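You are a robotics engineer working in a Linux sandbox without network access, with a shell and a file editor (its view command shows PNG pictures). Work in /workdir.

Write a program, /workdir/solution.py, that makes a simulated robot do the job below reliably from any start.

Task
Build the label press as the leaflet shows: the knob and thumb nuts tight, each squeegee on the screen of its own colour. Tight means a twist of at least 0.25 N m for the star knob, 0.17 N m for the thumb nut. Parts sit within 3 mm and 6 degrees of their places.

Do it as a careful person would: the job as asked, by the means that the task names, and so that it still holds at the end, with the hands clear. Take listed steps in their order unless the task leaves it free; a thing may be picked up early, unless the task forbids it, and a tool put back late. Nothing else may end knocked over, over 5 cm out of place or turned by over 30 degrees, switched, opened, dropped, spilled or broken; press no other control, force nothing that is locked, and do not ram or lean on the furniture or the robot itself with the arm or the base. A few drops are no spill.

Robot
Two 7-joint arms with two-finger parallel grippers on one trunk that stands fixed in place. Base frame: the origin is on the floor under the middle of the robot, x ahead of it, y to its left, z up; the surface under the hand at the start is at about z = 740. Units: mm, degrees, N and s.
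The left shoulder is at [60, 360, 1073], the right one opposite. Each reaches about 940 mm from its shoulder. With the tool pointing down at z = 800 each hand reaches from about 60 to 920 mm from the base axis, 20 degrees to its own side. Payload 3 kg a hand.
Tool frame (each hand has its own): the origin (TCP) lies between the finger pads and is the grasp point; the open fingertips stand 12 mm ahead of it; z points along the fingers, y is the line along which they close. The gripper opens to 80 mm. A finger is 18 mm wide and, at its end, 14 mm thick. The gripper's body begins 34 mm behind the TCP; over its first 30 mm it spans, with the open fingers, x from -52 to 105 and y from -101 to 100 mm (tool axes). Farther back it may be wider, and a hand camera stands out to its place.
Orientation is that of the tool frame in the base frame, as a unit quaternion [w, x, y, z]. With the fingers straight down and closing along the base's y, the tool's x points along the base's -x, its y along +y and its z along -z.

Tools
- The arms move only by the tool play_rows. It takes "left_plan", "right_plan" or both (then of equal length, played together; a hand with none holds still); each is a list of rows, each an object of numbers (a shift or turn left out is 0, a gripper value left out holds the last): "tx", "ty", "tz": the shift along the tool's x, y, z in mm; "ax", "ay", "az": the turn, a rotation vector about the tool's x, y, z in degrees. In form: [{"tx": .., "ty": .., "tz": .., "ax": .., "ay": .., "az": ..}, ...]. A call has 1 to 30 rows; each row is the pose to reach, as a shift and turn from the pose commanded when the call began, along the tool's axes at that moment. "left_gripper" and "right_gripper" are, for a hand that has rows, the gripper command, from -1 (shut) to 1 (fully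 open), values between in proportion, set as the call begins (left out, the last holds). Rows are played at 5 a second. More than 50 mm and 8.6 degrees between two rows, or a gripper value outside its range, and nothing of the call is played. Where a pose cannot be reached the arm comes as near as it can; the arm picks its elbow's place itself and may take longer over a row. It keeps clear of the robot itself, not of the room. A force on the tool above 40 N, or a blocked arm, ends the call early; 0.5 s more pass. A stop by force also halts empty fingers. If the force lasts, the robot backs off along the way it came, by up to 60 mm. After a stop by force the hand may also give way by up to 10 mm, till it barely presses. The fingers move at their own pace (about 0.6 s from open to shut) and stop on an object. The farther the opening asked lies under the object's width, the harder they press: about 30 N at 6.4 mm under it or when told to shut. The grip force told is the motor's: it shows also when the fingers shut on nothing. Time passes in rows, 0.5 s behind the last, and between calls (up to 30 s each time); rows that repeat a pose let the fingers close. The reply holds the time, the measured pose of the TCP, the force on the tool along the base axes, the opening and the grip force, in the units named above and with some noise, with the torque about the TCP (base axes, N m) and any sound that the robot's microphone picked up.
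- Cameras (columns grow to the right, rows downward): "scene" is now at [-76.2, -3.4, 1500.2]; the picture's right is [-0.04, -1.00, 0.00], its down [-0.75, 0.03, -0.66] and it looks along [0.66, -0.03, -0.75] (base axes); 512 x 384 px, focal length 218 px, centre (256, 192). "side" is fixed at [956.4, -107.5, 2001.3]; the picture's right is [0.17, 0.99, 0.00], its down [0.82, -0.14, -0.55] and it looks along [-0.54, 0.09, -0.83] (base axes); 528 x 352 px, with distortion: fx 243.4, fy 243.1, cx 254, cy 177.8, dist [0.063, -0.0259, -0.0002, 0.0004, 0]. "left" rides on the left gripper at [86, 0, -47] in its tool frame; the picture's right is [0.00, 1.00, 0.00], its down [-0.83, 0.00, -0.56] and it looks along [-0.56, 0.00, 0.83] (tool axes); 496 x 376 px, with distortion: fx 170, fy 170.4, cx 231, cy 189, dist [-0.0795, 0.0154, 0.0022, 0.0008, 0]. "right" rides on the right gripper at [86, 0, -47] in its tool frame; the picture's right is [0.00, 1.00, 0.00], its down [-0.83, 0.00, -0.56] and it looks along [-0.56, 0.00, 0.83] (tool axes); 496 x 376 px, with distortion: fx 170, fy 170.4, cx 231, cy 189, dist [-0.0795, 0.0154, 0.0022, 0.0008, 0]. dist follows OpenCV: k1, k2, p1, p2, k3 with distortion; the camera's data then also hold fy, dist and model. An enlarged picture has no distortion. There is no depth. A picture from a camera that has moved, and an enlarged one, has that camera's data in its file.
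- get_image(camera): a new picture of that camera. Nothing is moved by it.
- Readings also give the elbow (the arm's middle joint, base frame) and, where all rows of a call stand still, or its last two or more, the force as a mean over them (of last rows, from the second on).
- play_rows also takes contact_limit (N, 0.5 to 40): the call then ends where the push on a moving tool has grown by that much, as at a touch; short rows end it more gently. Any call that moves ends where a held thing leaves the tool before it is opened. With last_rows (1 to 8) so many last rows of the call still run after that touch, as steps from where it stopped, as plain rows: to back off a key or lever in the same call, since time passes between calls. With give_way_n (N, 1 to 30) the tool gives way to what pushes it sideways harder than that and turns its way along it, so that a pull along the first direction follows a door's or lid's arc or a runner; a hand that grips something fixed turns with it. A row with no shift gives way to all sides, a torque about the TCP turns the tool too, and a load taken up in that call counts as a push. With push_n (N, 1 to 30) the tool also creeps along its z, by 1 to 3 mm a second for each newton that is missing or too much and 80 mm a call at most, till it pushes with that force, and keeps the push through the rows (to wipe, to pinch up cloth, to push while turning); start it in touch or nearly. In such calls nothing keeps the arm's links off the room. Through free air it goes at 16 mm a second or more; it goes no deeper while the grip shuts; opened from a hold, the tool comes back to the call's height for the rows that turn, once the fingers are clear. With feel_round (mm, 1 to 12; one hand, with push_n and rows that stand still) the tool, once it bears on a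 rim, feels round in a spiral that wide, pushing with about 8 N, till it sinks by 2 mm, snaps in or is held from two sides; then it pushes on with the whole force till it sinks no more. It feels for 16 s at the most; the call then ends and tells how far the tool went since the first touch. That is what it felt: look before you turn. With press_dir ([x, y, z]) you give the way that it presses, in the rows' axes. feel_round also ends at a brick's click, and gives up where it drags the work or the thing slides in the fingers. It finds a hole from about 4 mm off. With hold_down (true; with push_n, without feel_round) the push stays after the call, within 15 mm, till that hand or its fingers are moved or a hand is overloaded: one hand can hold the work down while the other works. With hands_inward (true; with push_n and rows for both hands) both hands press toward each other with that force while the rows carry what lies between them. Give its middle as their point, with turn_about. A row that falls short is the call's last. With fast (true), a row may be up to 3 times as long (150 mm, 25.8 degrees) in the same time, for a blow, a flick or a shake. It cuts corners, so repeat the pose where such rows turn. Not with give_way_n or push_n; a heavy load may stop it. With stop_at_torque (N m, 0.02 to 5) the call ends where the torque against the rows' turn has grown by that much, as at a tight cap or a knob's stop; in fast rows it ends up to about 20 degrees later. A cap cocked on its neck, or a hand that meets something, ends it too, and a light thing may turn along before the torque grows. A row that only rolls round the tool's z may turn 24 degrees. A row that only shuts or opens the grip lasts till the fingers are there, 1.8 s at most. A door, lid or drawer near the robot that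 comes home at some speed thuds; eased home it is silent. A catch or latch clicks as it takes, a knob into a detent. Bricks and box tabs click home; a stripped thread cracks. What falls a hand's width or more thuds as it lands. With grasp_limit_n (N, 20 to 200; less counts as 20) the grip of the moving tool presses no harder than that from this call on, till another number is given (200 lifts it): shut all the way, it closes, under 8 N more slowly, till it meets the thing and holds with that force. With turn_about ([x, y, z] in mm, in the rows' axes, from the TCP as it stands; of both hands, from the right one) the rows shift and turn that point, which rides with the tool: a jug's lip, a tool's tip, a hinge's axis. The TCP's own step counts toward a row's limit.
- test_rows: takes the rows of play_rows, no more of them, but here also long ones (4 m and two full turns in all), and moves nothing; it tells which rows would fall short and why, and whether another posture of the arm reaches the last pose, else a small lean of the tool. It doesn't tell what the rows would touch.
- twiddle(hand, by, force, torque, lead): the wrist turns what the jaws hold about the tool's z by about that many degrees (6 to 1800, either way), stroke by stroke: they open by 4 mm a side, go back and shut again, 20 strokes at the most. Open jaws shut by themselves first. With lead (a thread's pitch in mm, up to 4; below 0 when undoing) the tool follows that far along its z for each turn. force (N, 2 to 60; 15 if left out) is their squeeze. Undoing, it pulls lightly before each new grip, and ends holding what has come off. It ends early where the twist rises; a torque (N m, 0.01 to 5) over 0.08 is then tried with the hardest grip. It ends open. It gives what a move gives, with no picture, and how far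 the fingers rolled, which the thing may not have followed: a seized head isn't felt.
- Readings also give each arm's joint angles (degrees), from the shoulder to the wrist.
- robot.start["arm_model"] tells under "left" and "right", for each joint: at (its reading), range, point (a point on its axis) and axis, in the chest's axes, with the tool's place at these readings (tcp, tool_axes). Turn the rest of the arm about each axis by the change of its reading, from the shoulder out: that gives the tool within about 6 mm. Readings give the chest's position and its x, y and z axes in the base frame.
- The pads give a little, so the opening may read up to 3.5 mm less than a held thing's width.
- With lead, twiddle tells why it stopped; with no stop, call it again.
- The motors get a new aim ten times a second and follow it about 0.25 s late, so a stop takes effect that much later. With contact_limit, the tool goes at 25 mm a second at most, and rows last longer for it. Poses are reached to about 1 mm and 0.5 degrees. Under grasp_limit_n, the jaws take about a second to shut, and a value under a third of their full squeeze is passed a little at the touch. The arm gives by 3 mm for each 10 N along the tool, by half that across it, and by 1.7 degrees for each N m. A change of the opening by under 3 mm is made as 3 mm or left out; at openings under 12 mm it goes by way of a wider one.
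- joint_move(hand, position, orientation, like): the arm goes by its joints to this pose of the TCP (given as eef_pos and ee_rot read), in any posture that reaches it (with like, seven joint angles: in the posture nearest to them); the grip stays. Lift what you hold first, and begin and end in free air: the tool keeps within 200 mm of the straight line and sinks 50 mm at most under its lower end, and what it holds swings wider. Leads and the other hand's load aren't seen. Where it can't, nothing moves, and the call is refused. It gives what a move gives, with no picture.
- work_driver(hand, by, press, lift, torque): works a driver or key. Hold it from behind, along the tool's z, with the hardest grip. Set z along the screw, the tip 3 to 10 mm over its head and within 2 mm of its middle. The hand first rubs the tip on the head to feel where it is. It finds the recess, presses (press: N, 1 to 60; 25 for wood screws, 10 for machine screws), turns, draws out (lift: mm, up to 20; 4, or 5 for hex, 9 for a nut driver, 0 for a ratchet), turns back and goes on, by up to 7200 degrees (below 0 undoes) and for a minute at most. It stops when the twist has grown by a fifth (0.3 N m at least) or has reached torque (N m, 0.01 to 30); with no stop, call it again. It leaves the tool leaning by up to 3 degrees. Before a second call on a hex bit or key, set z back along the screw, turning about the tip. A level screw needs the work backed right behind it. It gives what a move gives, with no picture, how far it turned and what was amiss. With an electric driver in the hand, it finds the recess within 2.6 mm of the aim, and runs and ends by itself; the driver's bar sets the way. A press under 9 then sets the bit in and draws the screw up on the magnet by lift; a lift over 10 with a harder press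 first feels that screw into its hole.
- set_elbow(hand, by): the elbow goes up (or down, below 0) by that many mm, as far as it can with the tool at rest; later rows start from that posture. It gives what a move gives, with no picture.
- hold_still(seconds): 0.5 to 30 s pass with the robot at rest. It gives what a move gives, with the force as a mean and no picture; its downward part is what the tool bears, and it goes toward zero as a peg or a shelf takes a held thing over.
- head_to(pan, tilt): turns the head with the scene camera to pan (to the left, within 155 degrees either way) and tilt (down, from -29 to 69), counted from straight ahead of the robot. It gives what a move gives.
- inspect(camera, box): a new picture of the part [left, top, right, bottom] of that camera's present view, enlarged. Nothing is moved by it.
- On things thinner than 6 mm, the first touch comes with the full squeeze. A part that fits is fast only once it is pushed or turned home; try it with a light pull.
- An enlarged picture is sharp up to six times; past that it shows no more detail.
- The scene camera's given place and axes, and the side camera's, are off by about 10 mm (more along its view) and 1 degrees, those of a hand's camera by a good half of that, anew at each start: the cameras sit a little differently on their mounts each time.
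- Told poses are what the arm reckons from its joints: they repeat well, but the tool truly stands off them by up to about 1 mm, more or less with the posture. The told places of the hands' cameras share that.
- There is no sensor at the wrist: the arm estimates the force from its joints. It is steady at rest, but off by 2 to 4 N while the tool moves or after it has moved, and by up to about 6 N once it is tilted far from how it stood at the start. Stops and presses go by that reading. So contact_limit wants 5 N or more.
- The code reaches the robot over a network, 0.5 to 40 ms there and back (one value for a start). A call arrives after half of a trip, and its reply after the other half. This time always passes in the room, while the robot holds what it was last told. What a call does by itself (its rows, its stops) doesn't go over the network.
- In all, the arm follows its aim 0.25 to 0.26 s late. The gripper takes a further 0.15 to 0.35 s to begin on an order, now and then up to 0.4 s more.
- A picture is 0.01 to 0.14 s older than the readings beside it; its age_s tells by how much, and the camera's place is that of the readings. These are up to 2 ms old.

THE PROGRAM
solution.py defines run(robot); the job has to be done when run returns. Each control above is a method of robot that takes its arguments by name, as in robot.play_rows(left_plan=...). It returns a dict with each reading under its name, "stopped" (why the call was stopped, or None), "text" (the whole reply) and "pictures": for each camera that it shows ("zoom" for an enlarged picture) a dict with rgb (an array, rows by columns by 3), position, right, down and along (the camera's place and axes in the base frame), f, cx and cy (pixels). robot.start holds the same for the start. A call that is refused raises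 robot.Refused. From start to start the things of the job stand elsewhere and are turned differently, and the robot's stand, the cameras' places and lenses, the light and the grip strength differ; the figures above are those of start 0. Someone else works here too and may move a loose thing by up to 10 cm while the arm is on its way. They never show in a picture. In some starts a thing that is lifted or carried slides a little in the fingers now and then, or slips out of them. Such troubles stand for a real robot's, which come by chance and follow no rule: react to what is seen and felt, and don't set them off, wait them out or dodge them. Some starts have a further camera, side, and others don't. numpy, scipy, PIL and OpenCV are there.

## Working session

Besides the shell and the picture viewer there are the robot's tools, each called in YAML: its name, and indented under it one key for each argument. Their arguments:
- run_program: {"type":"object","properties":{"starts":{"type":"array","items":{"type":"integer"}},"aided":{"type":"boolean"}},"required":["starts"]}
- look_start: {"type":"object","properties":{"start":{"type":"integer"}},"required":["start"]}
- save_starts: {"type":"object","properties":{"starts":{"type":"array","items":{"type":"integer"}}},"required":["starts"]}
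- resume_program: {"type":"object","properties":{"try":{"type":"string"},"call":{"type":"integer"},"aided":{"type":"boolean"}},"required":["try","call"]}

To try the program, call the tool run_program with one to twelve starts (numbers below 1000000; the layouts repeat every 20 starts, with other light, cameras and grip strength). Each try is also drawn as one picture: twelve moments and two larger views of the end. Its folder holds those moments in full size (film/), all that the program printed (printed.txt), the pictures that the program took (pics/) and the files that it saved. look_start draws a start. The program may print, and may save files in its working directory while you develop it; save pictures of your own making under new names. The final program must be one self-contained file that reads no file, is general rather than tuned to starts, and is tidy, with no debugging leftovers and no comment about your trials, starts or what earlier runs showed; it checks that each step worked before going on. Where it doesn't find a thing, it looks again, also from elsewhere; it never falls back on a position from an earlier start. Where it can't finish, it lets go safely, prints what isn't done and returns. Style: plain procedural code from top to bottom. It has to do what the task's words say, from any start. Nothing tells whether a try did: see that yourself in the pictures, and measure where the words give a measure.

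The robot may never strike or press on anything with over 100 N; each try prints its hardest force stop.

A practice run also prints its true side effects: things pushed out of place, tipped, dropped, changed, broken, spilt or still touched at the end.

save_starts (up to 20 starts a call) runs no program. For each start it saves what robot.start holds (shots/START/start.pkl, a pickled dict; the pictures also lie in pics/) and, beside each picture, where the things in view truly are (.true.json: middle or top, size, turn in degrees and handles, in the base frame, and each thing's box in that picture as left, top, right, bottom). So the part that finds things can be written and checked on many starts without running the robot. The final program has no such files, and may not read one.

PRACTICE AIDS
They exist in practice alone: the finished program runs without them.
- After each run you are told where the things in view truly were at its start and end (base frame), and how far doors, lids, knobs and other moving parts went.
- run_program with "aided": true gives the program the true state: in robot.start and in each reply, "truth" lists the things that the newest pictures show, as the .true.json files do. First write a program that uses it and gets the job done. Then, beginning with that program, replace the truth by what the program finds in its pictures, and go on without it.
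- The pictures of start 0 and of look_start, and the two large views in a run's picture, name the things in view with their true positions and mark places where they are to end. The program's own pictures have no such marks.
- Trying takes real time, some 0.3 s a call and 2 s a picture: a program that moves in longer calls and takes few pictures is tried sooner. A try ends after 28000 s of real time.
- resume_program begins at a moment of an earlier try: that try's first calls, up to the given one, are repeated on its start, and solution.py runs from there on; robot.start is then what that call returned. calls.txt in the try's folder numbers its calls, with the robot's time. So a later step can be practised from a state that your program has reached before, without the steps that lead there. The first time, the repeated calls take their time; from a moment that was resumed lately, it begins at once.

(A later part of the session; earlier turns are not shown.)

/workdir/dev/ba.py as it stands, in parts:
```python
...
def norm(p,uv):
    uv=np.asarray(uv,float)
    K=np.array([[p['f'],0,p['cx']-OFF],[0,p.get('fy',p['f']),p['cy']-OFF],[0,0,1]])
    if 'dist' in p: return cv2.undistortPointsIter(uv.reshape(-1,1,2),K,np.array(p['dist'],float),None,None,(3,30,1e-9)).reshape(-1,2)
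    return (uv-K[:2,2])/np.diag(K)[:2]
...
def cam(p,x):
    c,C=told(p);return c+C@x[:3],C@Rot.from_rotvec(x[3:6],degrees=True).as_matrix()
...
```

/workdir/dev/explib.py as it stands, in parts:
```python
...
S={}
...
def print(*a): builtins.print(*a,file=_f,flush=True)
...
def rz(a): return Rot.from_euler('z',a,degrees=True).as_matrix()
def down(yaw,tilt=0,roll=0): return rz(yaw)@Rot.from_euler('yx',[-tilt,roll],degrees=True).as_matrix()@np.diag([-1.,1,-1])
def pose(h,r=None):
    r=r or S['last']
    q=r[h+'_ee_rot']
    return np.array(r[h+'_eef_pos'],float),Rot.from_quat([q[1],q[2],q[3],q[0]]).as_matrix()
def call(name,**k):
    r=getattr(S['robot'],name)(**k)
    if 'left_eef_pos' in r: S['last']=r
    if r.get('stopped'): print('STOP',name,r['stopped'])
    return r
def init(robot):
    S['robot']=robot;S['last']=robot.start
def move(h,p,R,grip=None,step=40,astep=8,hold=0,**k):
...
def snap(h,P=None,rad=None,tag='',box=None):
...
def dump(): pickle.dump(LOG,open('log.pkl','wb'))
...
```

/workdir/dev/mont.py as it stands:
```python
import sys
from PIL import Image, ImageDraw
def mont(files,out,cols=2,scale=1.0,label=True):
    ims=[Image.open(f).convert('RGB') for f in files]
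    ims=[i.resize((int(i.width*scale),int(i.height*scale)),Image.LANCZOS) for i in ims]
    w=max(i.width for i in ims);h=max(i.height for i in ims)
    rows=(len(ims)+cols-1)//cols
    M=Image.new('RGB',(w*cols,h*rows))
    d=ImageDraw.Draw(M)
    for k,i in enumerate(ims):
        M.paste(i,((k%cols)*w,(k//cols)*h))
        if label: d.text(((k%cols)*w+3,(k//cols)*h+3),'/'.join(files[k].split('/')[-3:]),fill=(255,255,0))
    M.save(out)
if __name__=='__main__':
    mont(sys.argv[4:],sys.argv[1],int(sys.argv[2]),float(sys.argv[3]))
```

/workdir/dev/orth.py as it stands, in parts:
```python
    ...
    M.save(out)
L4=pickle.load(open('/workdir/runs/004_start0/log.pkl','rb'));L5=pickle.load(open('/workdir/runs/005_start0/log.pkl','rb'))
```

View /workdir/dev/m.png

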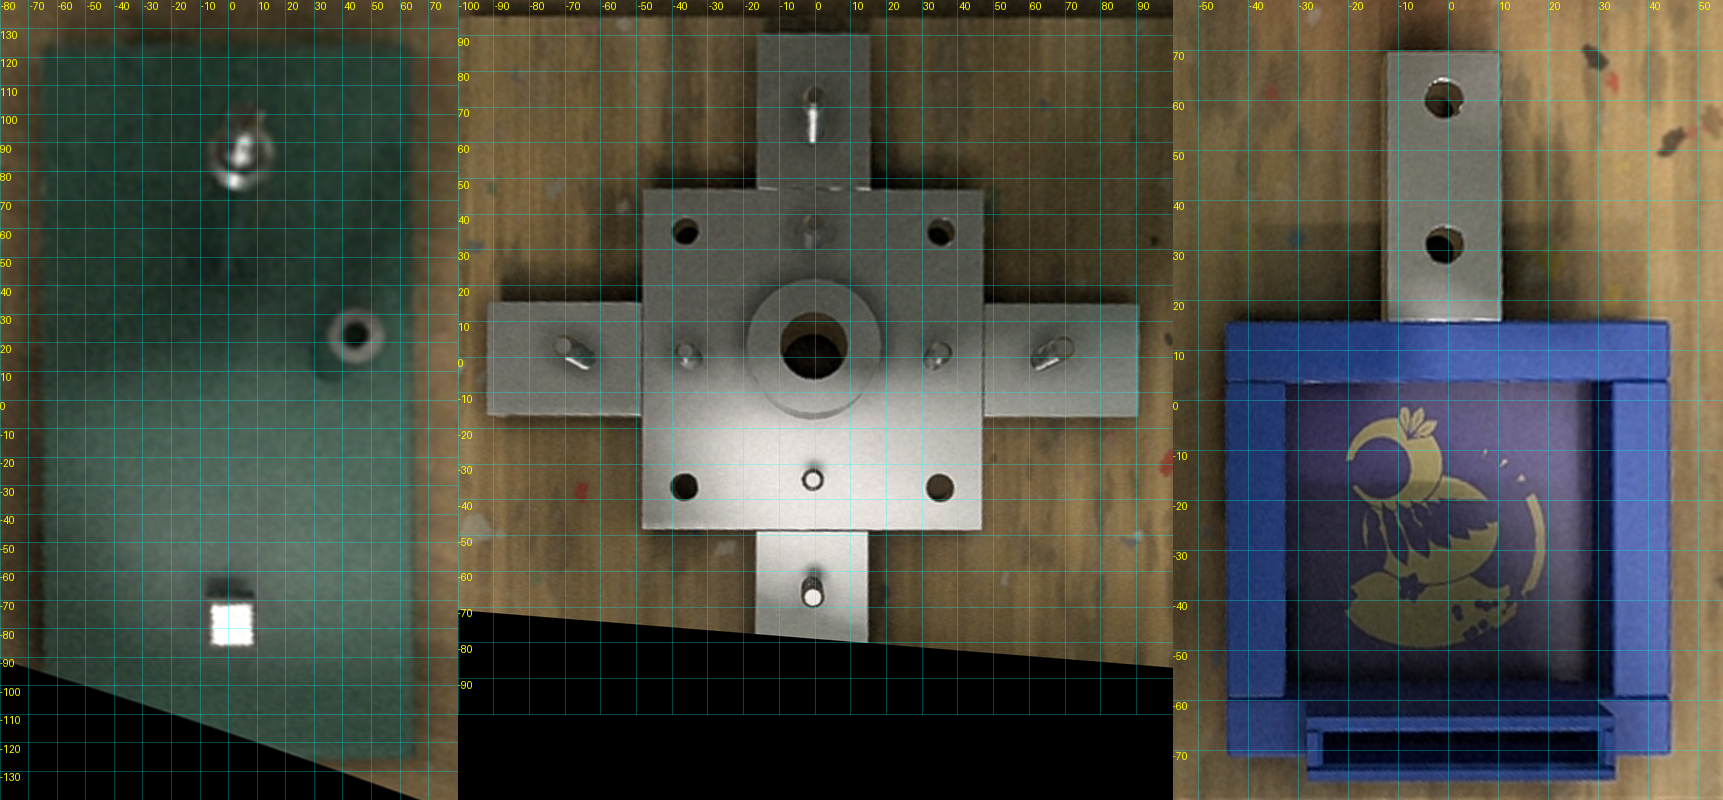

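```bash
cd /workdir; mkdir -p src; cat > src/p10_geom.py <<'E'


# ---------------------------------------------------------------- frames and shapes

def turn_z(degrees):
    return Rotation.from_euler("z", degrees, degrees=True).as_matrix()


def turn_by(vector):
    return Rotation.from_rotvec(vector, degrees=True).as_matrix()


def frame(position=(0, 0, 0), rotation=np.eye(3)):
    matrix = np.eye(4)
    matrix[:3, :3], matrix[:3, 3] = rotation, position
    return matrix


def flat(x, y, z, yaw=0.0):
    return frame((x, y, z), turn_z(yaw))


def apply(pose, points):
    return np.asarray(points, float) @ pose[:3, :3].T + pose[:3, 3]


def yaw_of(pose):
    return np.degrees(np.arctan2(pose[1, 0] - pose[0, 1], pose[0, 0] + pose[1, 1]))


def wrap(angle, period=360.0):
    return (angle + period / 2) % period - period / 2


def unit(vectors):
    return vectors / np.maximum(norm(vectors, axis=-1, keepdims=True), 1e-9)


def box(x0, x1, y0, y1, z0, z1, fillet=0.0):
    return "box", np.array([x0, y0, z0], float), np.array([x1, y1, z1], float), fillet


def rod(x, y, radius, z0, z1):
    return "rod", np.array([x, y]), radius, z0, z1


def hole(x, y, radius, z):
    return "hole", np.array([x, y]), radius, z


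def lobed(radius, depth, lobes, z0, z1):
    return "lobed", radius, depth, lobes, z0, z1
E
cat > src/p30_edges.py <<'E'


# ---------------------------------------------------------------- matching shapes to pictures

def spaced(length, step):
    count = max(2, int(length / step))
    return (np.arange(count) + 0.5) / count


def box_edges(solid, eye, step):
    _, low, high, fillet = solid
    ends = np.array([low + fillet, high - fillet])
    for along, a, b in ((0, 1, 2), (1, 2, 0), (2, 0, 1)):
        share = spaced(ends[1, along] - ends[0, along], step)
        for i, j in ((0, 0), (0, 1), (1, 0), (1, 1)):
            faces = int((eye[a] > ends[i, a]) == i) + int((eye[b] > ends[j, b]) == j)
            if faces == 0 or (fillet and faces == 2):
                continue
            points = np.zeros((len(share), 3))
            points[:, along] = ends[0, along] + share * (ends[1, along] - ends[0, along])
            points[:, a], points[:, b] = ends[i, a], ends[j, b]
            tangents = np.tile(np.eye(3)[along], (len(share), 1))
            if fillet:
                out = unit(np.cross(tangents, points - eye))
                points += fillet * out * np.sign(out[:, [a]] * (2 * i - 1) + out[:, [b]] * (2 * j - 1))
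            yield points, tangents


def round_edges(solid, eye, step):
    if solid[0] == "lobed":
        _, radius, depth, lobes, *levels = solid
        centre = np.zeros(2)
    else:
        _, centre, radius, *levels = solid
        depth, lobes = 0.0, 0
    angle = 2 * np.pi * spaced(max(2 * np.pi * radius, 14 * step), step)
    out = np.c_[np.cos(angle), np.sin(angle)]
    side = np.c_[-out[:, 1], out[:, 0]]
    reach = radius - depth / 2 * (1 - np.cos(lobes * angle))
    rim = centre + reach[:, None] * out
    along = unit(reach[:, None] * side - (depth / 2 * lobes * np.sin(lobes * angle))[:, None] * out)
    facing = ((eye[:2] - rim) * np.c_[along[:, 1], -along[:, 0]]).sum(1) > 0
    for z in levels:
        cap = (eye[2] > z) == (z == levels[-1])
        seen = np.full(len(rim), cap) | (facing & (solid[0] != "hole"))
        yield np.c_[rim, np.full(len(rim), z)][seen], np.c_[along, np.zeros(len(rim))][seen]
    away = eye[:2] - centre
    if solid[0] == "rod" and norm(away) > radius:
        heights = levels[0] + spaced(levels[1] - levels[0], step) * (levels[1] - levels[0])
        for sign in (-1, 1):
            at = np.arctan2(away[1], away[0]) + sign * np.arccos(radius / norm(away))
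            foot = centre + radius * np.array([np.cos(at), np.sin(at)])
            yield np.c_[np.tile(foot, (len(heights), 1)), heights], np.tile(UP, (len(heights), 1))


def blocked(solids, points, eye, margin):
    """Which points the solids, grown by margin, hide from the eye."""
    ray = eye - points
    ray[np.abs(ray) < 1e-6] = 1e-6
    hidden = np.zeros(len(points), bool)
    for solid in solids:
        if solid[0] == "box":
            grow = margin - 0.45 * solid[3]
            a, b = (solid[1] - grow - points) / ray, (solid[2] + grow - points) / ray
            first, last = np.minimum(a, b).max(1), np.maximum(a, b).min(1)
        elif solid[0] == "hole":
            continue
        else:
            centre, radius = (solid[1], solid[2]) if solid[0] == "rod" else (0, solid[1] - solid[2] * (margin < 0))
            a, b = (solid[-2] - margin - points[:, 2]) / ray[:, 2], (solid[-1] + margin - points[:, 2]) / ray[:, 2]
            offset, speed = points[:, :2] - centre, (ray[:, :2] ** 2).sum(1)
            middle = -(offset * ray[:, :2]).sum(1) / speed
            square = middle ** 2 - ((offset ** 2).sum(1) - (radius + margin) ** 2) / speed
            half = np.where(square > 0, np.sqrt(np.abs(square)), -1.0)
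            first, last = np.maximum(np.minimum(a, b), middle - half), np.minimum(np.maximum(a, b), middle + half)
        hidden |= (last > np.maximum(first, 0)) & (first < 1)
    return hidden


def edges_of(solids, eye, step):
    pieces = [piece for solid in solids
              for piece in (box_edges if solid[0] == "box" else round_edges)(solid, eye, step)]
    return np.vstack([p for p, _ in pieces]), np.vstack([t for _, t in pieces])


def pixels_of(view, points):
    local = (np.asarray(points, float) - view["pose"][:3, 3]) @ view["pose"][:3, :3]
    x, y = (local[..., i] / np.maximum(local[..., 2], 1.0) for i in (0, 1))
    if view["lens"] is not None:
        k1, k2, p1, p2 = view["lens"][:4]
        r = x * x + y * y
        k = 1 + k1 * r + k2 * r * r
        x, y = x * k + 2 * p1 * x * y + p2 * (r + 2 * x * x), y * k + p1 * (r + 2 * y * y) + 2 * p2 * x * y
    return np.stack([x, y], -1) * view["focal"] + view["centre"]


def inside(view, pixels, border=4):
    height, width = view["image"].shape[:2]
    return ((pixels > border) & (pixels < (width - 1 - border, height - 1 - border))).all(-1)


def sample(image, pixels):
    grid = pixels.reshape(len(pixels), -1, 2).astype(np.float32)
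    values = cv2.remap(image, grid, None, cv2.INTER_LINEAR, borderMode=cv2.BORDER_REPLICATE)
    return values.reshape(pixels.shape[:-1] + image.shape[2:])


def normals_of(view, points, tangents):
    along = unit(pixels_of(view, points + 0.2 * tangents) - pixels_of(view, points))
    return np.stack([-along[..., 1], along[..., 0]], -1)


def visible_edges(view, solids, pose, step, others=()):
    """Edge points and directions of a posed shape that this view shows, in the shape's own frame."""
    eye = view["pose"][:3, 3]
    points, tangents = edges_of(solids, apply(inv(pose), eye), step)
    world = apply(pose, points)
    keep = ~blocked(solids, points, apply(inv(pose), eye), -0.15) & inside(view, pixels_of(view, world))
    for shape, place, margin in list(others) + view["screened"]:
        keep &= ~blocked(shape, apply(inv(place), world), apply(inv(place), eye), margin)
    return points[keep], tangents[keep]


def edge_offsets(view, pixels, normals, reach):
    """How far along its normal the likeliest edge lies from each pixel, and how clear that edge is."""
    steps = np.arange(-np.ceil(reach) - 1.5, np.ceil(reach) + 1.6, 0.5)
    sideways = np.c_[normals[:, 1], -normals[:, 0]]
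    line = pixels[:, None] + steps[:, None] * normals[:, None]
    profile = sum(sample(view["image"], line + shift * sideways[:, None]) for shift in (-2, -1, 0, 1, 2)) / 5
    slope = norm(profile[:, 2:] - profile[:, :-2], axis=2)
    before, middle, after, steps = slope[:, :-2], slope[:, 1:-1], slope[:, 2:], steps[2:-2]
    merit = np.where((middle > before) & (middle >= after), middle, 0) ** 0.7 * np.exp(-(steps / reach) ** 2)
    best = np.arange(len(pixels)), merit.argmax(1)
    bend = np.maximum(2 * middle[best] - before[best] - after[best], 1e-6)
    offsets = steps[best[1]] + np.clip(0.25 * (after[best] - before[best]) / bend, -0.25, 0.25)
    return offsets, np.clip(middle[best] / view["grain"] - 1.0, 0, 3) / 3 * (merit[best] > 0)


def make_view(picture, pose):
    image = cv2.GaussianBlur(picture["rgb"].astype(np.float32), (0, 0), 0.9)
    slope = norm(image[1:, 1:] - image[1:, :-1], axis=2), norm(image[1:, 1:] - image[:-1, 1:], axis=2)
    return {"image": image, "pose": pose, "lens": picture.get("dist"), "screened": [],
            "focal": np.array([picture["f"], picture.get("fy", picture["f"])]),
            "centre": np.array([picture["cx"], picture["cy"]]) - 0.5,
            "grain": max(0.6, float(np.median(np.minimum(*slope))) * 1.3)}
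E
cat > dev/vis.py <<'E'
import sys,pickle;sys.path.insert(0,'/workdir/dev')
import cv2,numpy as np
from numpy.linalg import norm,inv
from scipy.spatial.transform import Rotation
from scipy.optimize import least_squares
from PIL import Image
UP=np.array([0,0,1.])
np.set_printoptions(suppress=True,linewidth=170)
for f in ('p10_geom','p30_edges'): exec(open(f'/workdir/src/{f}.py').read())
import ba
XR=np.array([-1.3,2.0,5.0,-0.2,0.2,-0.37]);XL=np.array([-6.6,-4.9,13.4,-0.35,0.43,0.1])
def V(l,x=None):
    c,C=ba.cam(l['pic'],x if x is not None else (XR if l['h']=='right' else XL));v=make_view(l['pic'],frame(c,C));v['rgb']=l['pic']['rgb'];return v
def draw(view,solids,pose,step=1.5,others=(),k=2):
    im=cv2.resize(view['rgb'],None,fx=k,fy=k,interpolation=cv2.INTER_CUBIC)
    P,T=visible_edges(view,solids,pose,step,others)
    for u in pixels_of(view,apply(pose,P)): cv2.circle(im,tuple(int(a) for a in ((u+0.5)*k-0.5)*16),12,(0,255,0),-1,cv2.LINE_AA,4)
    return im
def sheet(ims,cols,out='/workdir/dev/m.png',s=1):
    h=max(i.shape[0] for i in ims);w=max(i.shape[1] for i in ims)
    M=np.zeros((h*((len(ims)+cols-1)//cols),w*cols,3),np.uint8)
    for k,i in enumerate(ims): M[k//cols*h:k//cols*h+i.shape[0],k%cols*w:k%cols*w+i.shape[1]]=i
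    Image.fromarray(cv2.resize(M,None,fx=s,fy=s,interpolation=cv2.INTER_AREA)).save(out)
def pfit(views,make,par,pose,fixed=(),reaches=(2,1.5,1,0.7,0.5,0.4,0.4),step=1.0,sig=0.4,posefree=(0,1,2,5),rsig=0.02):
    names=[k for k in par if k not in fixed];par=dict(par);D=np.zeros((len(views),6));G=np.zeros(6)
    def PP(G,d): return frame(pose[:3,3]+G[:3]+d[:3],turn_by(G[3:]+d[3:])@pose[:3,:3])
    for reach in reaches:
        rows=[];rhs=[];W=[]
        n=len(names)+6+6*len(views)
        for i,v in enumerate(views):
            X=PP(G,D[i]);eye=apply(inv(X),v['pose'][:3,3]);S=make(par)
            P,T=edges_of(S,eye,step);Wd=apply(X,P);uv=pixels_of(v,Wd)
            k=~blocked(S,P,eye,-0.15)&inside(v,uv)
            for sh,pl,mg in v['screened']: k&=~blocked(sh,apply(inv(pl),Wd),apply(inv(pl),v['pose'][:3,3]),mg)
            if k.sum()<3: continue
            N=normals_of(v,Wd,T@X[:3,:3].T)[k];sc=v['focal'][0]/norm(eye-P.mean(0))
            o,w=edge_offsets(v,uv[k],N,max(reach*sc,1.5))
            J=np.zeros((k.sum(),n))
            for j,nm in enumerate(names):
                for e in(1e-3,-1e-3):
                    P2,_=edges_of(make({**par,nm:par[nm]+e}),eye,step)
                    if len(P2)==len(P): J[:,j]=((pixels_of(v,apply(X,P2))-uv)[k]*N).sum(1)/e;break
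            for j in range(6):
                c=((pixels_of(v,apply(PP(G+np.eye(6)[j]*1e-3,D[i]),P))-uv)[k]*N).sum(1)/1e-3
                J[:,len(names)+6+6*i+j]=c
                if j in posefree:J[:,len(names)+j]=c
            rows.append(J/sc);rhs.append(o/sc);W.append(w)
        A=np.vstack(rows);b=np.concatenate(rhs);w0=np.concatenate(W);x=np.zeros(n)
        pr=np.r_[np.full(len(names),1/3.),np.full(6,1/10.),np.tile([1/sig]*3+[1/rsig]*3,len(views))]
        cur=np.r_[np.zeros(len(names)+6),D.ravel()]
        for it in range(5):
            w=w0/(1+((b-A@x)/(reach*0.4))**2)/0.5**2
            H=A.T@(A*w[:,None])+np.diag(pr**2);x=np.linalg.solve(H,A.T@(b*w)-pr**2*cur)
        for j,nm in enumerate(names): par[nm]+=x[j]
        G+=x[len(names):len(names)+6];D+=x[len(names)+6:].reshape(-1,6)
    sd=np.sqrt(np.diag(inv(H)))
    print(' '.join(f'{k}={par[k]:.2f}({s:.2f})' for k,s in zip(names,sd)));X=PP(G,np.zeros(6))
    print('  pose',X[:3,3].round(2),round(yaw_of(X),2),'viewdev',D.std(0).round(2),'mad',np.median(np.abs(b-A@x)).round(3))
    return par,[PP(G,d) for d in D]
L4=pickle.load(open('/workdir/runs/004_start0/log.pkl','rb'));L5=pickle.load(open('/workdir/runs/005_start0/log.pkl','rb'))
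E
cat > dev/g1.py <<'E'
from vis import *
from types import SimpleNamespace as NS
def hub(p):
    p=NS(**p);S=[box(-p.a,p.a,-p.a,p.a,0,p.t),rod(0,0,p.rb,p.t,p.h),hole(0,0,p.ri,p.h)]
    S+=[box(p.a,92,-p.w,p.w,0,p.t),box(-92,-p.a,-p.w,p.w,0,p.t),box(-p.w,p.w,p.a,92,0,p.t),box(-p.w,p.w,-92,-p.a,0,p.t)]
    for x,y in((1,0),(0,1),(-1,0),(0,-1)):
        S+=[rod(x*p.d,y*p.d,p.rd,p.t,p.hd),rod(x*p.s,y*p.s,p.rs,p.t,p.hs),hole((x+y)*p.o,(x-y)*p.o,p.ro,p.t)]
    return S
vs=[V(l) for l in L4 if l['tag'] in('hub','hubz')]
ph,X=pfit(vs,hub,dict(a=48,t=8,rb=18,h=30,ri=9,w=16,d=35,rd=3,hd=20,s=65,rs=3,hs=30,o=36,ro=4),flat(676.5,-267,748.3,-85),rsig=0.1)
ims=[draw(vs[i],hub(ph),X[i]) for i in (3,12)]
def base(p):
    p=NS(**p)
    return [box(-65,65,-125,125,0,p.t),rod(0,p.y,p.r,p.t,p.h),rod(0,p.y,p.r2,p.h,p.h2),rod(p.sx,p.sy,p.sr,p.t,p.sh),hole(p.sx,p.sy,p.si,p.sh),box(-p.w,p.w,p.py-p.w,p.py+p.w,p.t,p.ph)]
vs=[V(l) for l in L4 if l['tag'] in('base','basez','full') and l['pose'][0][1]>-100]
pb,X=pfit(vs,base,dict(t=10,y=60,r=8,h=88,r2=4,h2=106,sx=36,sy=24,sr=8,sh=48,si=4,w=8,py=-60,ph=28),flat(659.5,-7,739.3,-72),reaches=(5,4,3,2,1.5,1,0.7,0.5,0.5),rsig=0.1)
ims+=[draw(vs[i],base(pb),X[i]) for i in (16,17)]
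sheet(ims,2,s=0.8)
E
cd dev; python3 g1.py
```

```text
a=48.00(3.00) t=7.32(0.05) rb=16.97(0.01) h=29.70(0.05) ri=8.53(0.02) w=15.96(0.01) d=34.08(0.02) rd=2.97(0.01) hd=19.52(0.07) s=64.13(0.02) rs=2.98(0.01) hs=27.29(0.07) o=36.08(0.02) ro=3.75(0.02)
  pose [ 676.82 -266.37  748.09] -85.21 viewdev [0.4  0.12 0.26 0.06 0.04 0.04] mad 0.109
t=11.10(0.24) y=55.69(0.07) r=7.68(0.02) h=88.95(0.25) r2=3.54(0.04) h2=106.13(0.26) sx=36.43(0.04) sy=19.40(0.06) sr=6.09(0.03) sh=46.68(0.26) si=2.06(0.09) w=7.51(0.04) py=-60.50(0.07) ph=29.68(0.31)
  pose [659.7   -6.24 739.19] -71.85 viewdev [0.38 0.55 0.36 0.19 0.16 0.17] mad 0.313
```

View /workdir/dev/m.png

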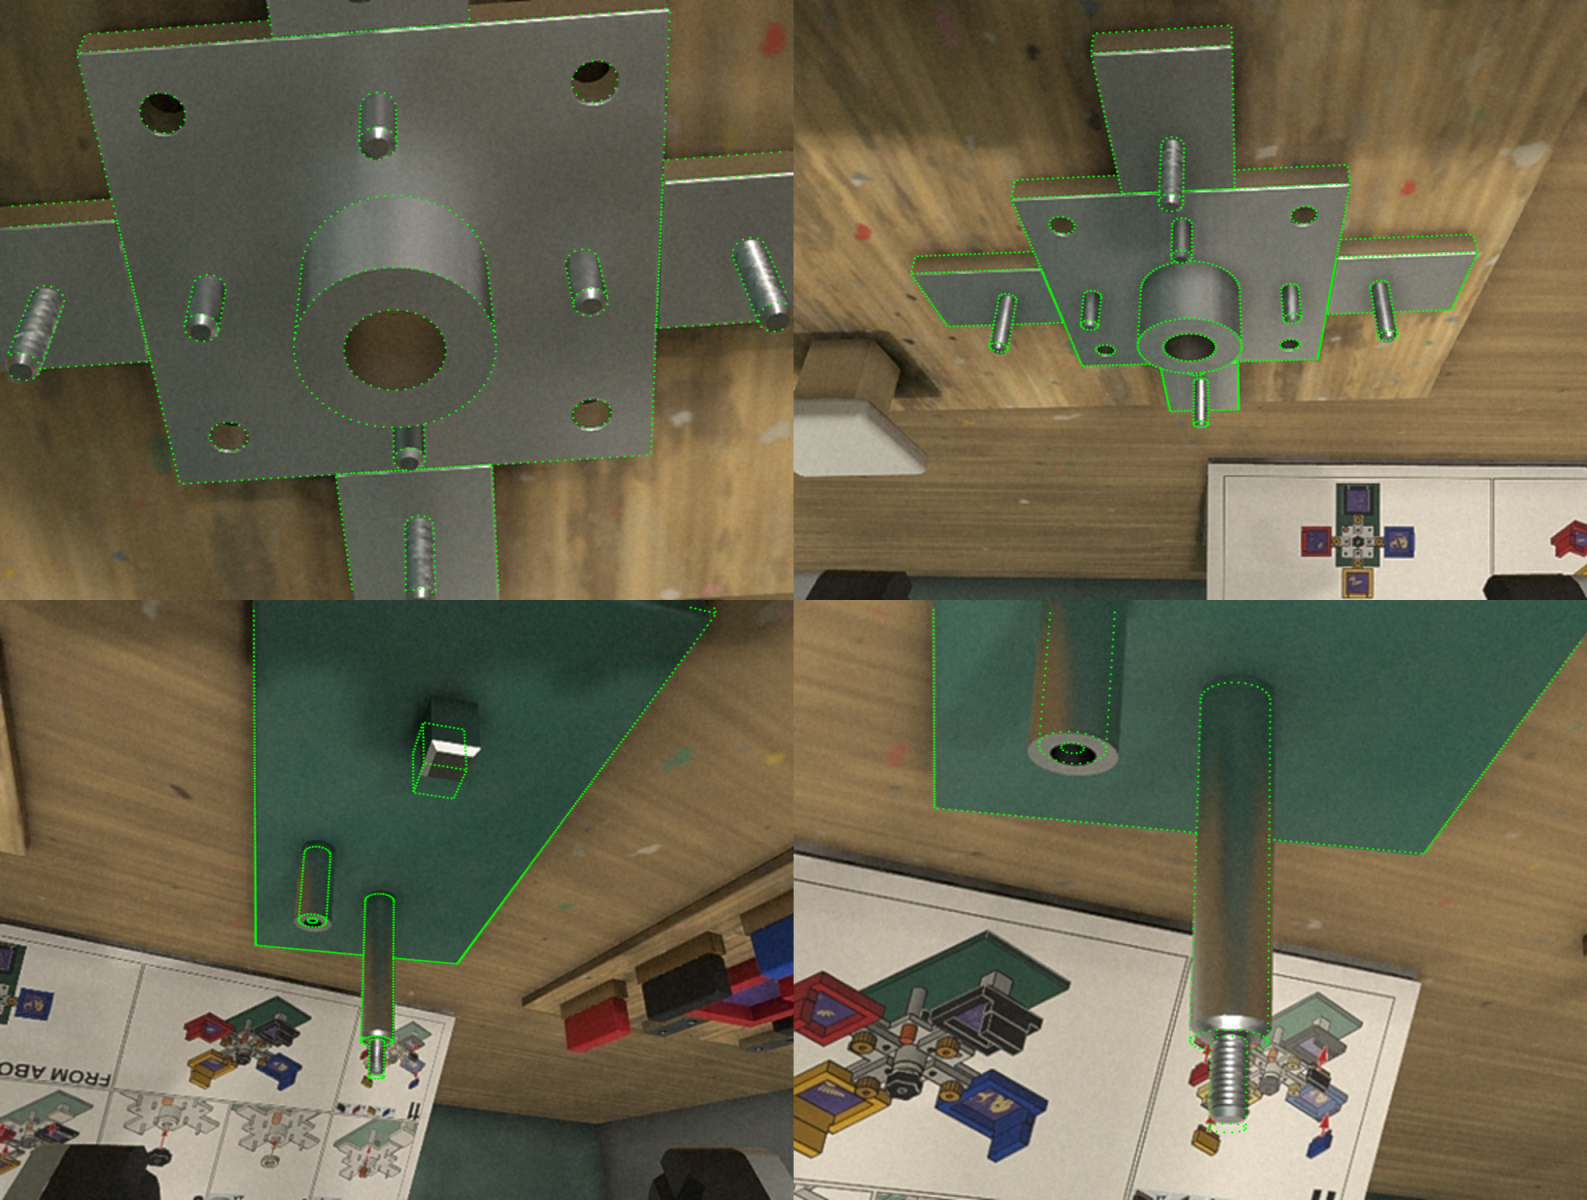

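```bash
cd /workdir; cat > dev/g2.py <<'E'
from vis import *
from types import SimpleNamespace as NS
def base(p):
    p=NS(**p)
    return [box(-65,65,-125,125,0,p.t),rod(0,p.y,p.r,p.t,p.h),rod(0,p.y,p.r2,p.h,p.h2),rod(p.sx,p.sy,p.sr,p.t,p.sh),hole(p.sx,p.sy,p.si,p.sh),box(-p.w,p.w,p.py-p.w,p.py+p.w,p.t,p.ph)]
vs=[V(l) for l in L4 if l['tag'] in('base','basez') and l['pose'][0][1]>-100]
pb,X=pfit(vs,base,dict(t=10,y=55,r=8,h=86,r2=4,h2=105,sx=36,sy=19,sr=8,sh=48,si=3.75,w=8,py=-68,ph=28),flat(659.7,-6.2,739.3,-71.85),reaches=(2,2,1.5,1,0.7,0.5,0.5),rsig=0.1)
ims=[draw(vs[i],base(pb),X[i]) for i in (10,11)]
def ring(p): p=NS(**p);return [rod(0,0,p.r,0,p.h),hole(0,0,p.ri,p.h)]
for tag,par,pos in [('ring',dict(r=19,h=10,ri=8.5),(544,-213)),('collar',dict(r=16,h=8,ri=8.5),(550,-283)),('tube',dict(r=14,h=30,ri=8.5),(648,-425))]:
    vs=[V(l) for l in L5 if l['tag']==tag];print(tag);pfit(vs,ring,par,flat(*pos,748.3),posefree=(0,1,2))
def knob(p): p=NS(**p);return [lobed(p.r,p.d,6,0,p.h),hole(0,0,p.ri,p.h)]
vs=[V(l) for l in L5 if l['tag']=='knob'];p,X=pfit(vs,knob,dict(r=19,d=3,h=20,ri=4),flat(552,-358,748.3,-85+30),step=0.7);ims+=[draw(vs[i],knob(p),X[i]) for i in (0,)]
def pin(p): p=NS(**p);return [rod(0,0,p.r,p.z,p.h),box(-p.w,p.w,-p.w,p.w,0,p.z)]
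vs=[V(l) for l in L5 if l['tag']=='pin'];p,X=pfit(vs,pin,dict(r=8,z=28,h=47,w=15),flat(568,-432,748.3,-85));ims+=[draw(vs[i],pin(p),X[i]) for i in (1,)]
def platen(p): p=NS(**p);return [box(-p.w,p.w,-p.w,p.w,0,p.z),box(-p.a,p.a,-p.a,p.a,p.z,p.h,p.f)]
vs=[V(l) for l in L5 if l['tag']=='platen'];p,X=pfit(vs,platen,dict(w=13,z=34,a=28,h=44,f=2),flat(737,-408,748.3,-85));ims+=[draw(vs[i],platen(p),X[i]) for i in (2,)]
vs=[V(l) for l in L5 if l['tag']=='nut'];p,X=pfit(vs,ring,dict(r=12.5,h=16,ri=3.2),flat(479,-294,748.3),posefree=(0,1,2),reaches=(4,3,2,1,1,.5,.5));ims+=[draw(vs[i],ring(p),X[i]) for i in (1,)]
def screen(p):
    p=NS(**p)
    return [box(-p.a,p.a,p.y1-p.b,p.y1,0,p.t),box(-p.a,p.a,-p.y0,-p.y0+p.b,0,p.t),box(-p.a,-p.a+p.b,-p.y0+p.b,p.y1-p.b,0,p.t),box(p.a-p.b,p.a,-p.y0+p.b,p.y1-p.b,0,p.t),
      box(-p.w,p.w,p.y1,p.y2,p.z0,p.z1),hole(0,p.h1,p.r,p.z1),hole(0,p.h2,p.r2,p.z1),
      box(-p.px,p.px,p.pc-p.po,p.pc-p.pi,p.t,p.ph),box(-p.px,p.px,p.pc+p.pi,p.pc+p.po,p.t,p.ph),box(-p.px,-p.pxi,p.pc-p.pi,p.pc+p.pi,p.t,p.ph),box(p.pxi,p.px,p.pc-p.pi,p.pc+p.pi,p.t,p.ph)]
vs=[V(l) for l in L5 if l['tag'] in('blue','slot','tab')]
p,X=pfit(vs,screen,dict(a=45,y1=17,b=12,t=16,y0=72,w=12,y2=72,z0=0,z1=5,h1=64,h2=34,r=3.7,r2=3.7,px=28,pc=-66,po=5.5,pi=3,ph=27,pxi=25.5),flat(541,288,749.3,-84),fixed=('y0',),rsig=0.1,reaches=(2,2,1.5,1,1,.7,.5,.5,.4));ims+=[draw(vs[i],screen(p),X[i]) for i in (4,5)]
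def sq(p): p=NS(**p);return [box(-p.a,p.a,-p.b,p.b,p.z,p.h,p.f),box(-p.c,p.c,-p.d,p.d,0,p.t)]
vs=[V(l) for l in L5 if l['tag']=='sq'];p,X=pfit(vs,sq,dict(a=27,b=7,z=13,h=39,f=1.5,c=28,d=5.5,t=12),flat(594,197,749.3,6));ims+=[draw(vs[i],sq(p),X[i]) for i in (2,)]
sheet(ims,3,s=0.56)
E
cd dev; python3 g2.py
```

```text
t=0.64(0.27) y=53.18(0.07) r=8.00(0.02) h=76.44(0.28) r2=3.99(0.03) h2=96.55(0.29) sx=35.94(0.04) sy=18.04(0.07) sr=7.80(0.00) sh=38.61(0.29) si=4.08(0.07) w=7.20(0.04) py=-69.53(0.07) ph=20.08(0.31)
  pose [659.64  -6.34 749.86] -71.83 viewdev [0.23 0.51 0.43 0.19 0.17 0.07] mad 0.188
ring
r=18.91(0.04) h=9.96(0.08) ri=8.58(0.03)
  pose [ 543.73 -212.15  748.3 ] 0.0 viewdev [0.2  0.13 0.1  0.   0.   0.  ] mad 0.029
collar
r=15.96(0.03) h=7.91(0.12) ri=8.56(0.03)
  pose [ 549.56 -281.8   748.34] 0.0 viewdev [0.18 0.1  0.08 0.   0.   0.  ] mad 0.027
tube
r=13.92(0.03) h=29.95(0.09) ri=8.57(0.03)
  pose [ 646.83 -423.99  748.31] 0.0 viewdev [0.17 0.14 0.15 0.   0.   0.  ] mad 0.04
r=19.62(0.05) d=2.87(0.04) h=18.53(0.14) ri=4.33(0.04)
  pose [ 550.91 -356.89  749.39] -55.15 viewdev [0.2  0.09 0.16 0.   0.   0.  ] mad 0.096
r=7.89(0.03) z=29.52(0.13) h=47.63(0.15) w=15.24(0.04)
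  pose [ 567.73 -431.41  747.17] -85.22 viewdev [0.32 0.39 0.14 0.   0.   0.  ] mad 0.174
w=12.72(0.04) z=33.95(0.19) a=27.93(0.10) h=43.81(0.17) f=3.04(0.43)
  pose [ 735.79 -406.3   748.34] -85.22 viewdev [0.14 0.17 0.33 0.   0.   0.  ] mad 0.037
r=11.80(0.03) h=12.75(0.15) ri=3.28(0.05)
  pose [ 478.34 -292.82  751.73] 0.0 viewdev [0.09 0.07 0.1  0.   0.   0.  ] mad 0.157
a=44.81(0.04) y1=15.47(0.09) b=11.65(0.02) t=12.94(0.05) w=11.70(0.02) y2=71.25(0.14) z0=-1.11(0.12) z1=9.14(0.07) h1=61.41(0.13) h2=31.51(0.11) r=3.82(0.04) r2=3.84(0.04) px=29.06(0.04) pc=-66.32(0.02) po=6.03(0.01) pi=3.08(0.02) ph=25.83(0.06) pxi=26.09(0.05)
  pose [541.47 287.85 750.22] -83.83 viewdev [0.16 0.08 0.17 0.04 0.05 0.04] mad 0.117
a=26.99(0.07) b=6.98(0.04) z=13.00(0.14) h=39.10(0.13) f=2.20(0.20) c=29.19(0.06) d=6.14(0.04) t=13.15(0.07)
  pose [594.09 197.04 749.44] 6.16 viewdev [0.09 0.1  0.07 0.   0.   0.  ] mad 0.056
```

View /workdir/dev/m.png

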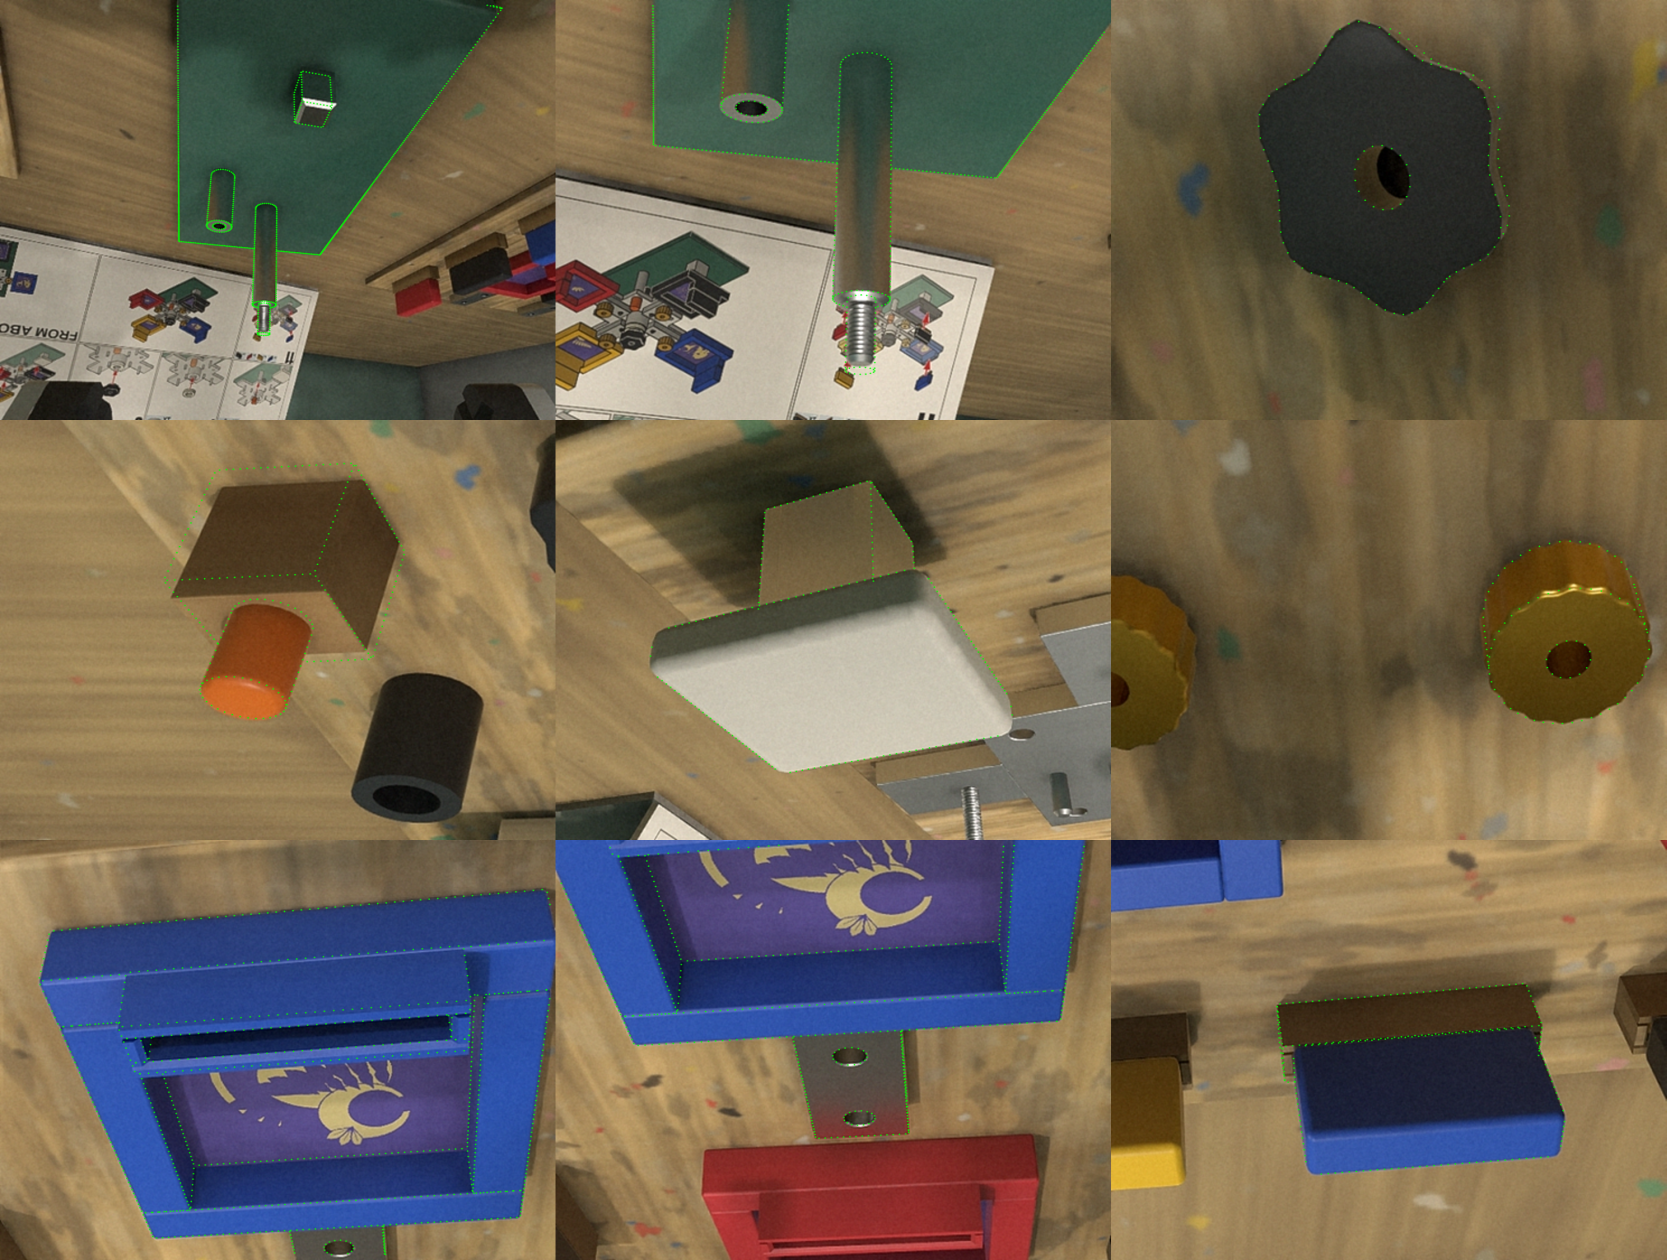

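```bash
cd /workdir
cat > dev/e3.py <<'E'
def rep(h,tag):
    r=S['last'];print(tag,r[h+'_eef_pos'],r[h+'_ee_rot'],r[h+'_wrist_force'])
def run(robot):
    init(robot)
    h='right'
    move(h,[600,-250,930],down(0));call('hold_still',seconds=1);rep(h,'moved')
    for key in('tx','ty','tz','ay','az'):
        o=[]
        st=0.2 if key[0]=='t' else 0.1
        for s in [st]*14+[-st]*14:
            call('play_rows',right_plan=[{key:s}]*3);p,R=pose(h)
            o.append(round(float(p['xyz'.index(key[1])]%100 if key[0]=='t' else Rot.from_matrix(R@down(0)).as_rotvec(degrees=True)['xyz'.index(key[1])]),2))
        print(key,o[:14],o[14:])
    o=[]
    for i in range(12):
        call('play_rows',right_plan=[dict(tx=-6,ty=-6,tz=-6)]*3+[dict(tx=.2,ty=.2,tz=.2)]*5);o.append(pose(h)[0]%100)
    print(np.array(o).T.round(1))
    move(h,[560,-130,900],down(0),grip=30)
    move('left',[560,150,930],down(-90,40));call('hold_still',seconds=1);snap('left',tag='full');snap('left',[560,-130,940],170,'hand')
    move('left',[440,100,930],down(-60,40));call('hold_still',seconds=1);snap('left',[560,-130,940],170,'hand')
    move('left',[500,300,1000],down(0))
    move(h,[560,-130,930],down(18),grip=30)
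    peg=np.array([659.7,-6.3,0])+rz(-71.85)@[0,-70,0]
    move(h,peg+[0,0,900],down(18));move(h,peg+[0,0,766],down(18),contact_limit=15)
    call('play_rows',right_plan=[{}]*5,right_gripper=-1);rep(h,'grip');print(S['last']['right_gripper_width'],S['last']['right_finger_force'])
    snap(h,tag='full')
    for i in range(8):
        call('play_rows',right_plan=[dict(tx=4),dict(tx=8),dict(tx=8)]);rep(h,'pull')
    call('play_rows',right_plan=[{}]*5,right_gripper=0);move(h,pose(h)[0]+[0,0,150],down(18))
    snap('left',tag='full')
    dump()
E
cat dev/explib.py dev/e3.py > solution.py
```

```text
(no output)
```

run_program:
  starts: [0]

```text
start 0: the program ran to its end; ended at 218 s after 179 calls; force stops 0; side effects: none; picture: runs/006_start0/film.png
truly, at the start (base frame, mm): press base middle [660.0, -7.0, 793.0], turned -72.0 degrees; label platen middle [737.0, -408.0, 771.0], turned -85.0 degrees; spacer tube middle [648.0, -425.0, 764.0], turned -85.0 degrees; brass ring middle [544.0, -213.0, 754.0], turned -85.0 degrees; white collar middle [550.0, -283.0, 753.0], turned -85.0 degrees; cross hub middle [677.0, -267.0, 764.0], turned -85.0 degrees; lock pin middle [568.0, -432.0, 774.0], turned -85.0 degrees; black label screen middle [693.0, 423.0, 762.0], turned -84.0 degrees; black label squeegee middle [674.0, 206.0, 769.0], turned 6.0 degrees; red label screen middle [706.0, 306.0, 762.0], turned -84.0 degrees; red label squeegee middle [753.0, 215.0, 769.0], turned 6.0 degrees; yellow label screen middle [528.0, 405.0, 762.0], turned -84.0 degrees; yellow label squeegee middle [515.0, 188.0, 769.0], turned 6.0 degrees; blue label screen middle [541.0, 288.0, 762.0], turned -84.0 degrees; blue label squeegee middle [594.0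, 197.0, 769.0], turned 6.0 degrees; star knob middle [552.0, -358.0, 759.0], turned -85.0 degrees
truly, at the end (base frame, mm): press base middle [611.0, -22.0, 793.0], turned -72.0 degrees; label platen middle [737.0, -408.0, 771.0], turned -85.0 degrees; spacer tube middle [648.0, -425.0, 764.0], turned -85.0 degrees; brass ring middle [544.0, -213.0, 754.0], turned -85.0 degrees; white collar middle [550.0, -283.0, 753.0], turned -85.0 degrees; cross hub middle [677.0, -267.0, 764.0], turned -85.0 degrees; lock pin middle [568.0, -432.0, 774.0], turned -85.0 degrees; black label screen middle [693.0, 423.0, 762.0], turned -84.0 degrees; black label squeegee middle [674.0, 206.0, 769.0], turned 6.0 degrees; red label screen middle [706.0, 306.0, 762.0], turned -84.0 degrees; red label squeegee middle [753.0, 215.0, 769.0], turned 6.0 degrees; yellow label screen middle [528.0, 405.0, 762.0], turned -84.0 degrees; yellow label squeegee middle [515.0, 188.0, 769.0], turned 6.0 degrees; blue label screen middle [541.0, 288.0, 762.0], turned -84.0 degrees; blue label squeegee middle [594.0, 197.0, 769.0], turned 6.0 degrees; star knob middle [552.0, -358.0, 759.0], turned -85.0 degrees
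```

```bash
cd /workdir; d=$(ls -d runs/*|tail -1); echo $d; cat $d/out.txt | grep -v 'move err' | cut -c1-230; python3 dev/mont.py dev/m.png 2 1.3 $d/v00[0-3]*.png
```

```text
runs/006_start0
moved [599.9, -249.7, 929.9] [-0.001, 0.0, 1.0, -0.001] [-0.7, -0.5, -0.2]
tx [99.9, 99.9, 99.9, 99.9, 99.0, 99.0, 99.0, 99.0, 99.0, 97.9, 97.9, 97.9, 97.9, 97.9] [97.9, 97.9, 97.9, 97.9, 97.9, 98.7, 98.7, 98.7, 98.7, 98.7, 99.4, 99.4, 99.4, 99.4]
ty [50.3, 50.3, 50.3, 51.4, 51.4, 51.4, 51.4, 51.4, 52.1, 52.1, 52.1, 52.1, 52.1, 52.3] [52.4, 52.4, 52.4, 52.4, 51.7, 51.7, 51.7, 51.7, 51.7, 50.5, 50.5, 50.5, 50.5, 50.5]
tz [30.0, 30.0, 29.0, 29.1, 29.1, 29.1, 29.1, 28.0, 28.1, 28.1, 28.1, 28.1, 27.0, 27.1] [27.1, 27.1, 28.2, 28.1, 28.1, 28.1, 28.1, 29.2, 29.1, 29.1, 29.2, 29.2, 30.1, 30.1]
ay [0.11, 0.11, 0.11, 0.11, 0.57, 0.57, 0.57, 0.57, 0.57, 1.15, 1.15, 1.15, 1.15, 1.15] [1.15, 1.15, 1.15, 1.15, 1.15, 1.15, 0.57, 0.57, 0.57, 0.57, 0.57, 0.11, 0.11, 0.11]
az [0.0, 0.0, 0.0, -0.46, -0.46, -0.46, -0.46, -0.46, -1.03, -1.03, -1.03, -1.03, -1.03, -1.49] [-1.49, -1.49, -1.03, -1.03, -1.03, -1.03, -1.03, -0.46, -0.46, -0.46, -0.46, -0.46, 0.0, 0.0]
[[ 0.1  0.1 99.7 99.5 98.4 98.8 98.9 98.5 98.6 98.6 97.8 97.6]
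 [50.5 50.4 50.7 51.1 50.8 51.4 51.2 51.7 51.9 51.8 52.2 52.7]
 [29.8 29.8 29.8 29.3 29.5 28.8 28.9 28.4 28.1 28.2 27.9 27.5]]
grip [593.9, -29.1, 766.7] [0.0, -0.158, 0.987, -0.002] [0.1, -2.6, 0.7]
16.0 30.2
pull [590.2, -30.1, 766.8] [0.004, -0.158, 0.987, -0.001] [11.6, 3.6, 0.5]
pull [582.9, -32.0, 766.7] [0.004, -0.157, 0.988, -0.001] [12.1, 3.0, -0.1]
pull [575.1, -34.6, 766.7] [0.004, -0.156, 0.988, -0.001] [11.2, 2.6, -0.3]
pull [566.9, -37.1, 766.7] [0.003, -0.157, 0.988, 0.0] [11.3, 4.3, -0.6]
pull [559.7, -39.7, 766.7] [0.003, -0.157, 0.988, 0.0] [10.9, 2.2, -1.6]
pull [551.6, -42.1, 766.7] [0.003, -0.158, 0.987, 0.0] [11.7, 3.8, -1.3]
pull [544.1, -44.4, 766.4] [0.004, -0.157, 0.988, 0.0] [10.7, 3.2, -0.8]
pull [537.0, -46.6, 766.4] [0.003, -0.158, 0.987, 0.0] [10.5, 3.6, -0.8]
```

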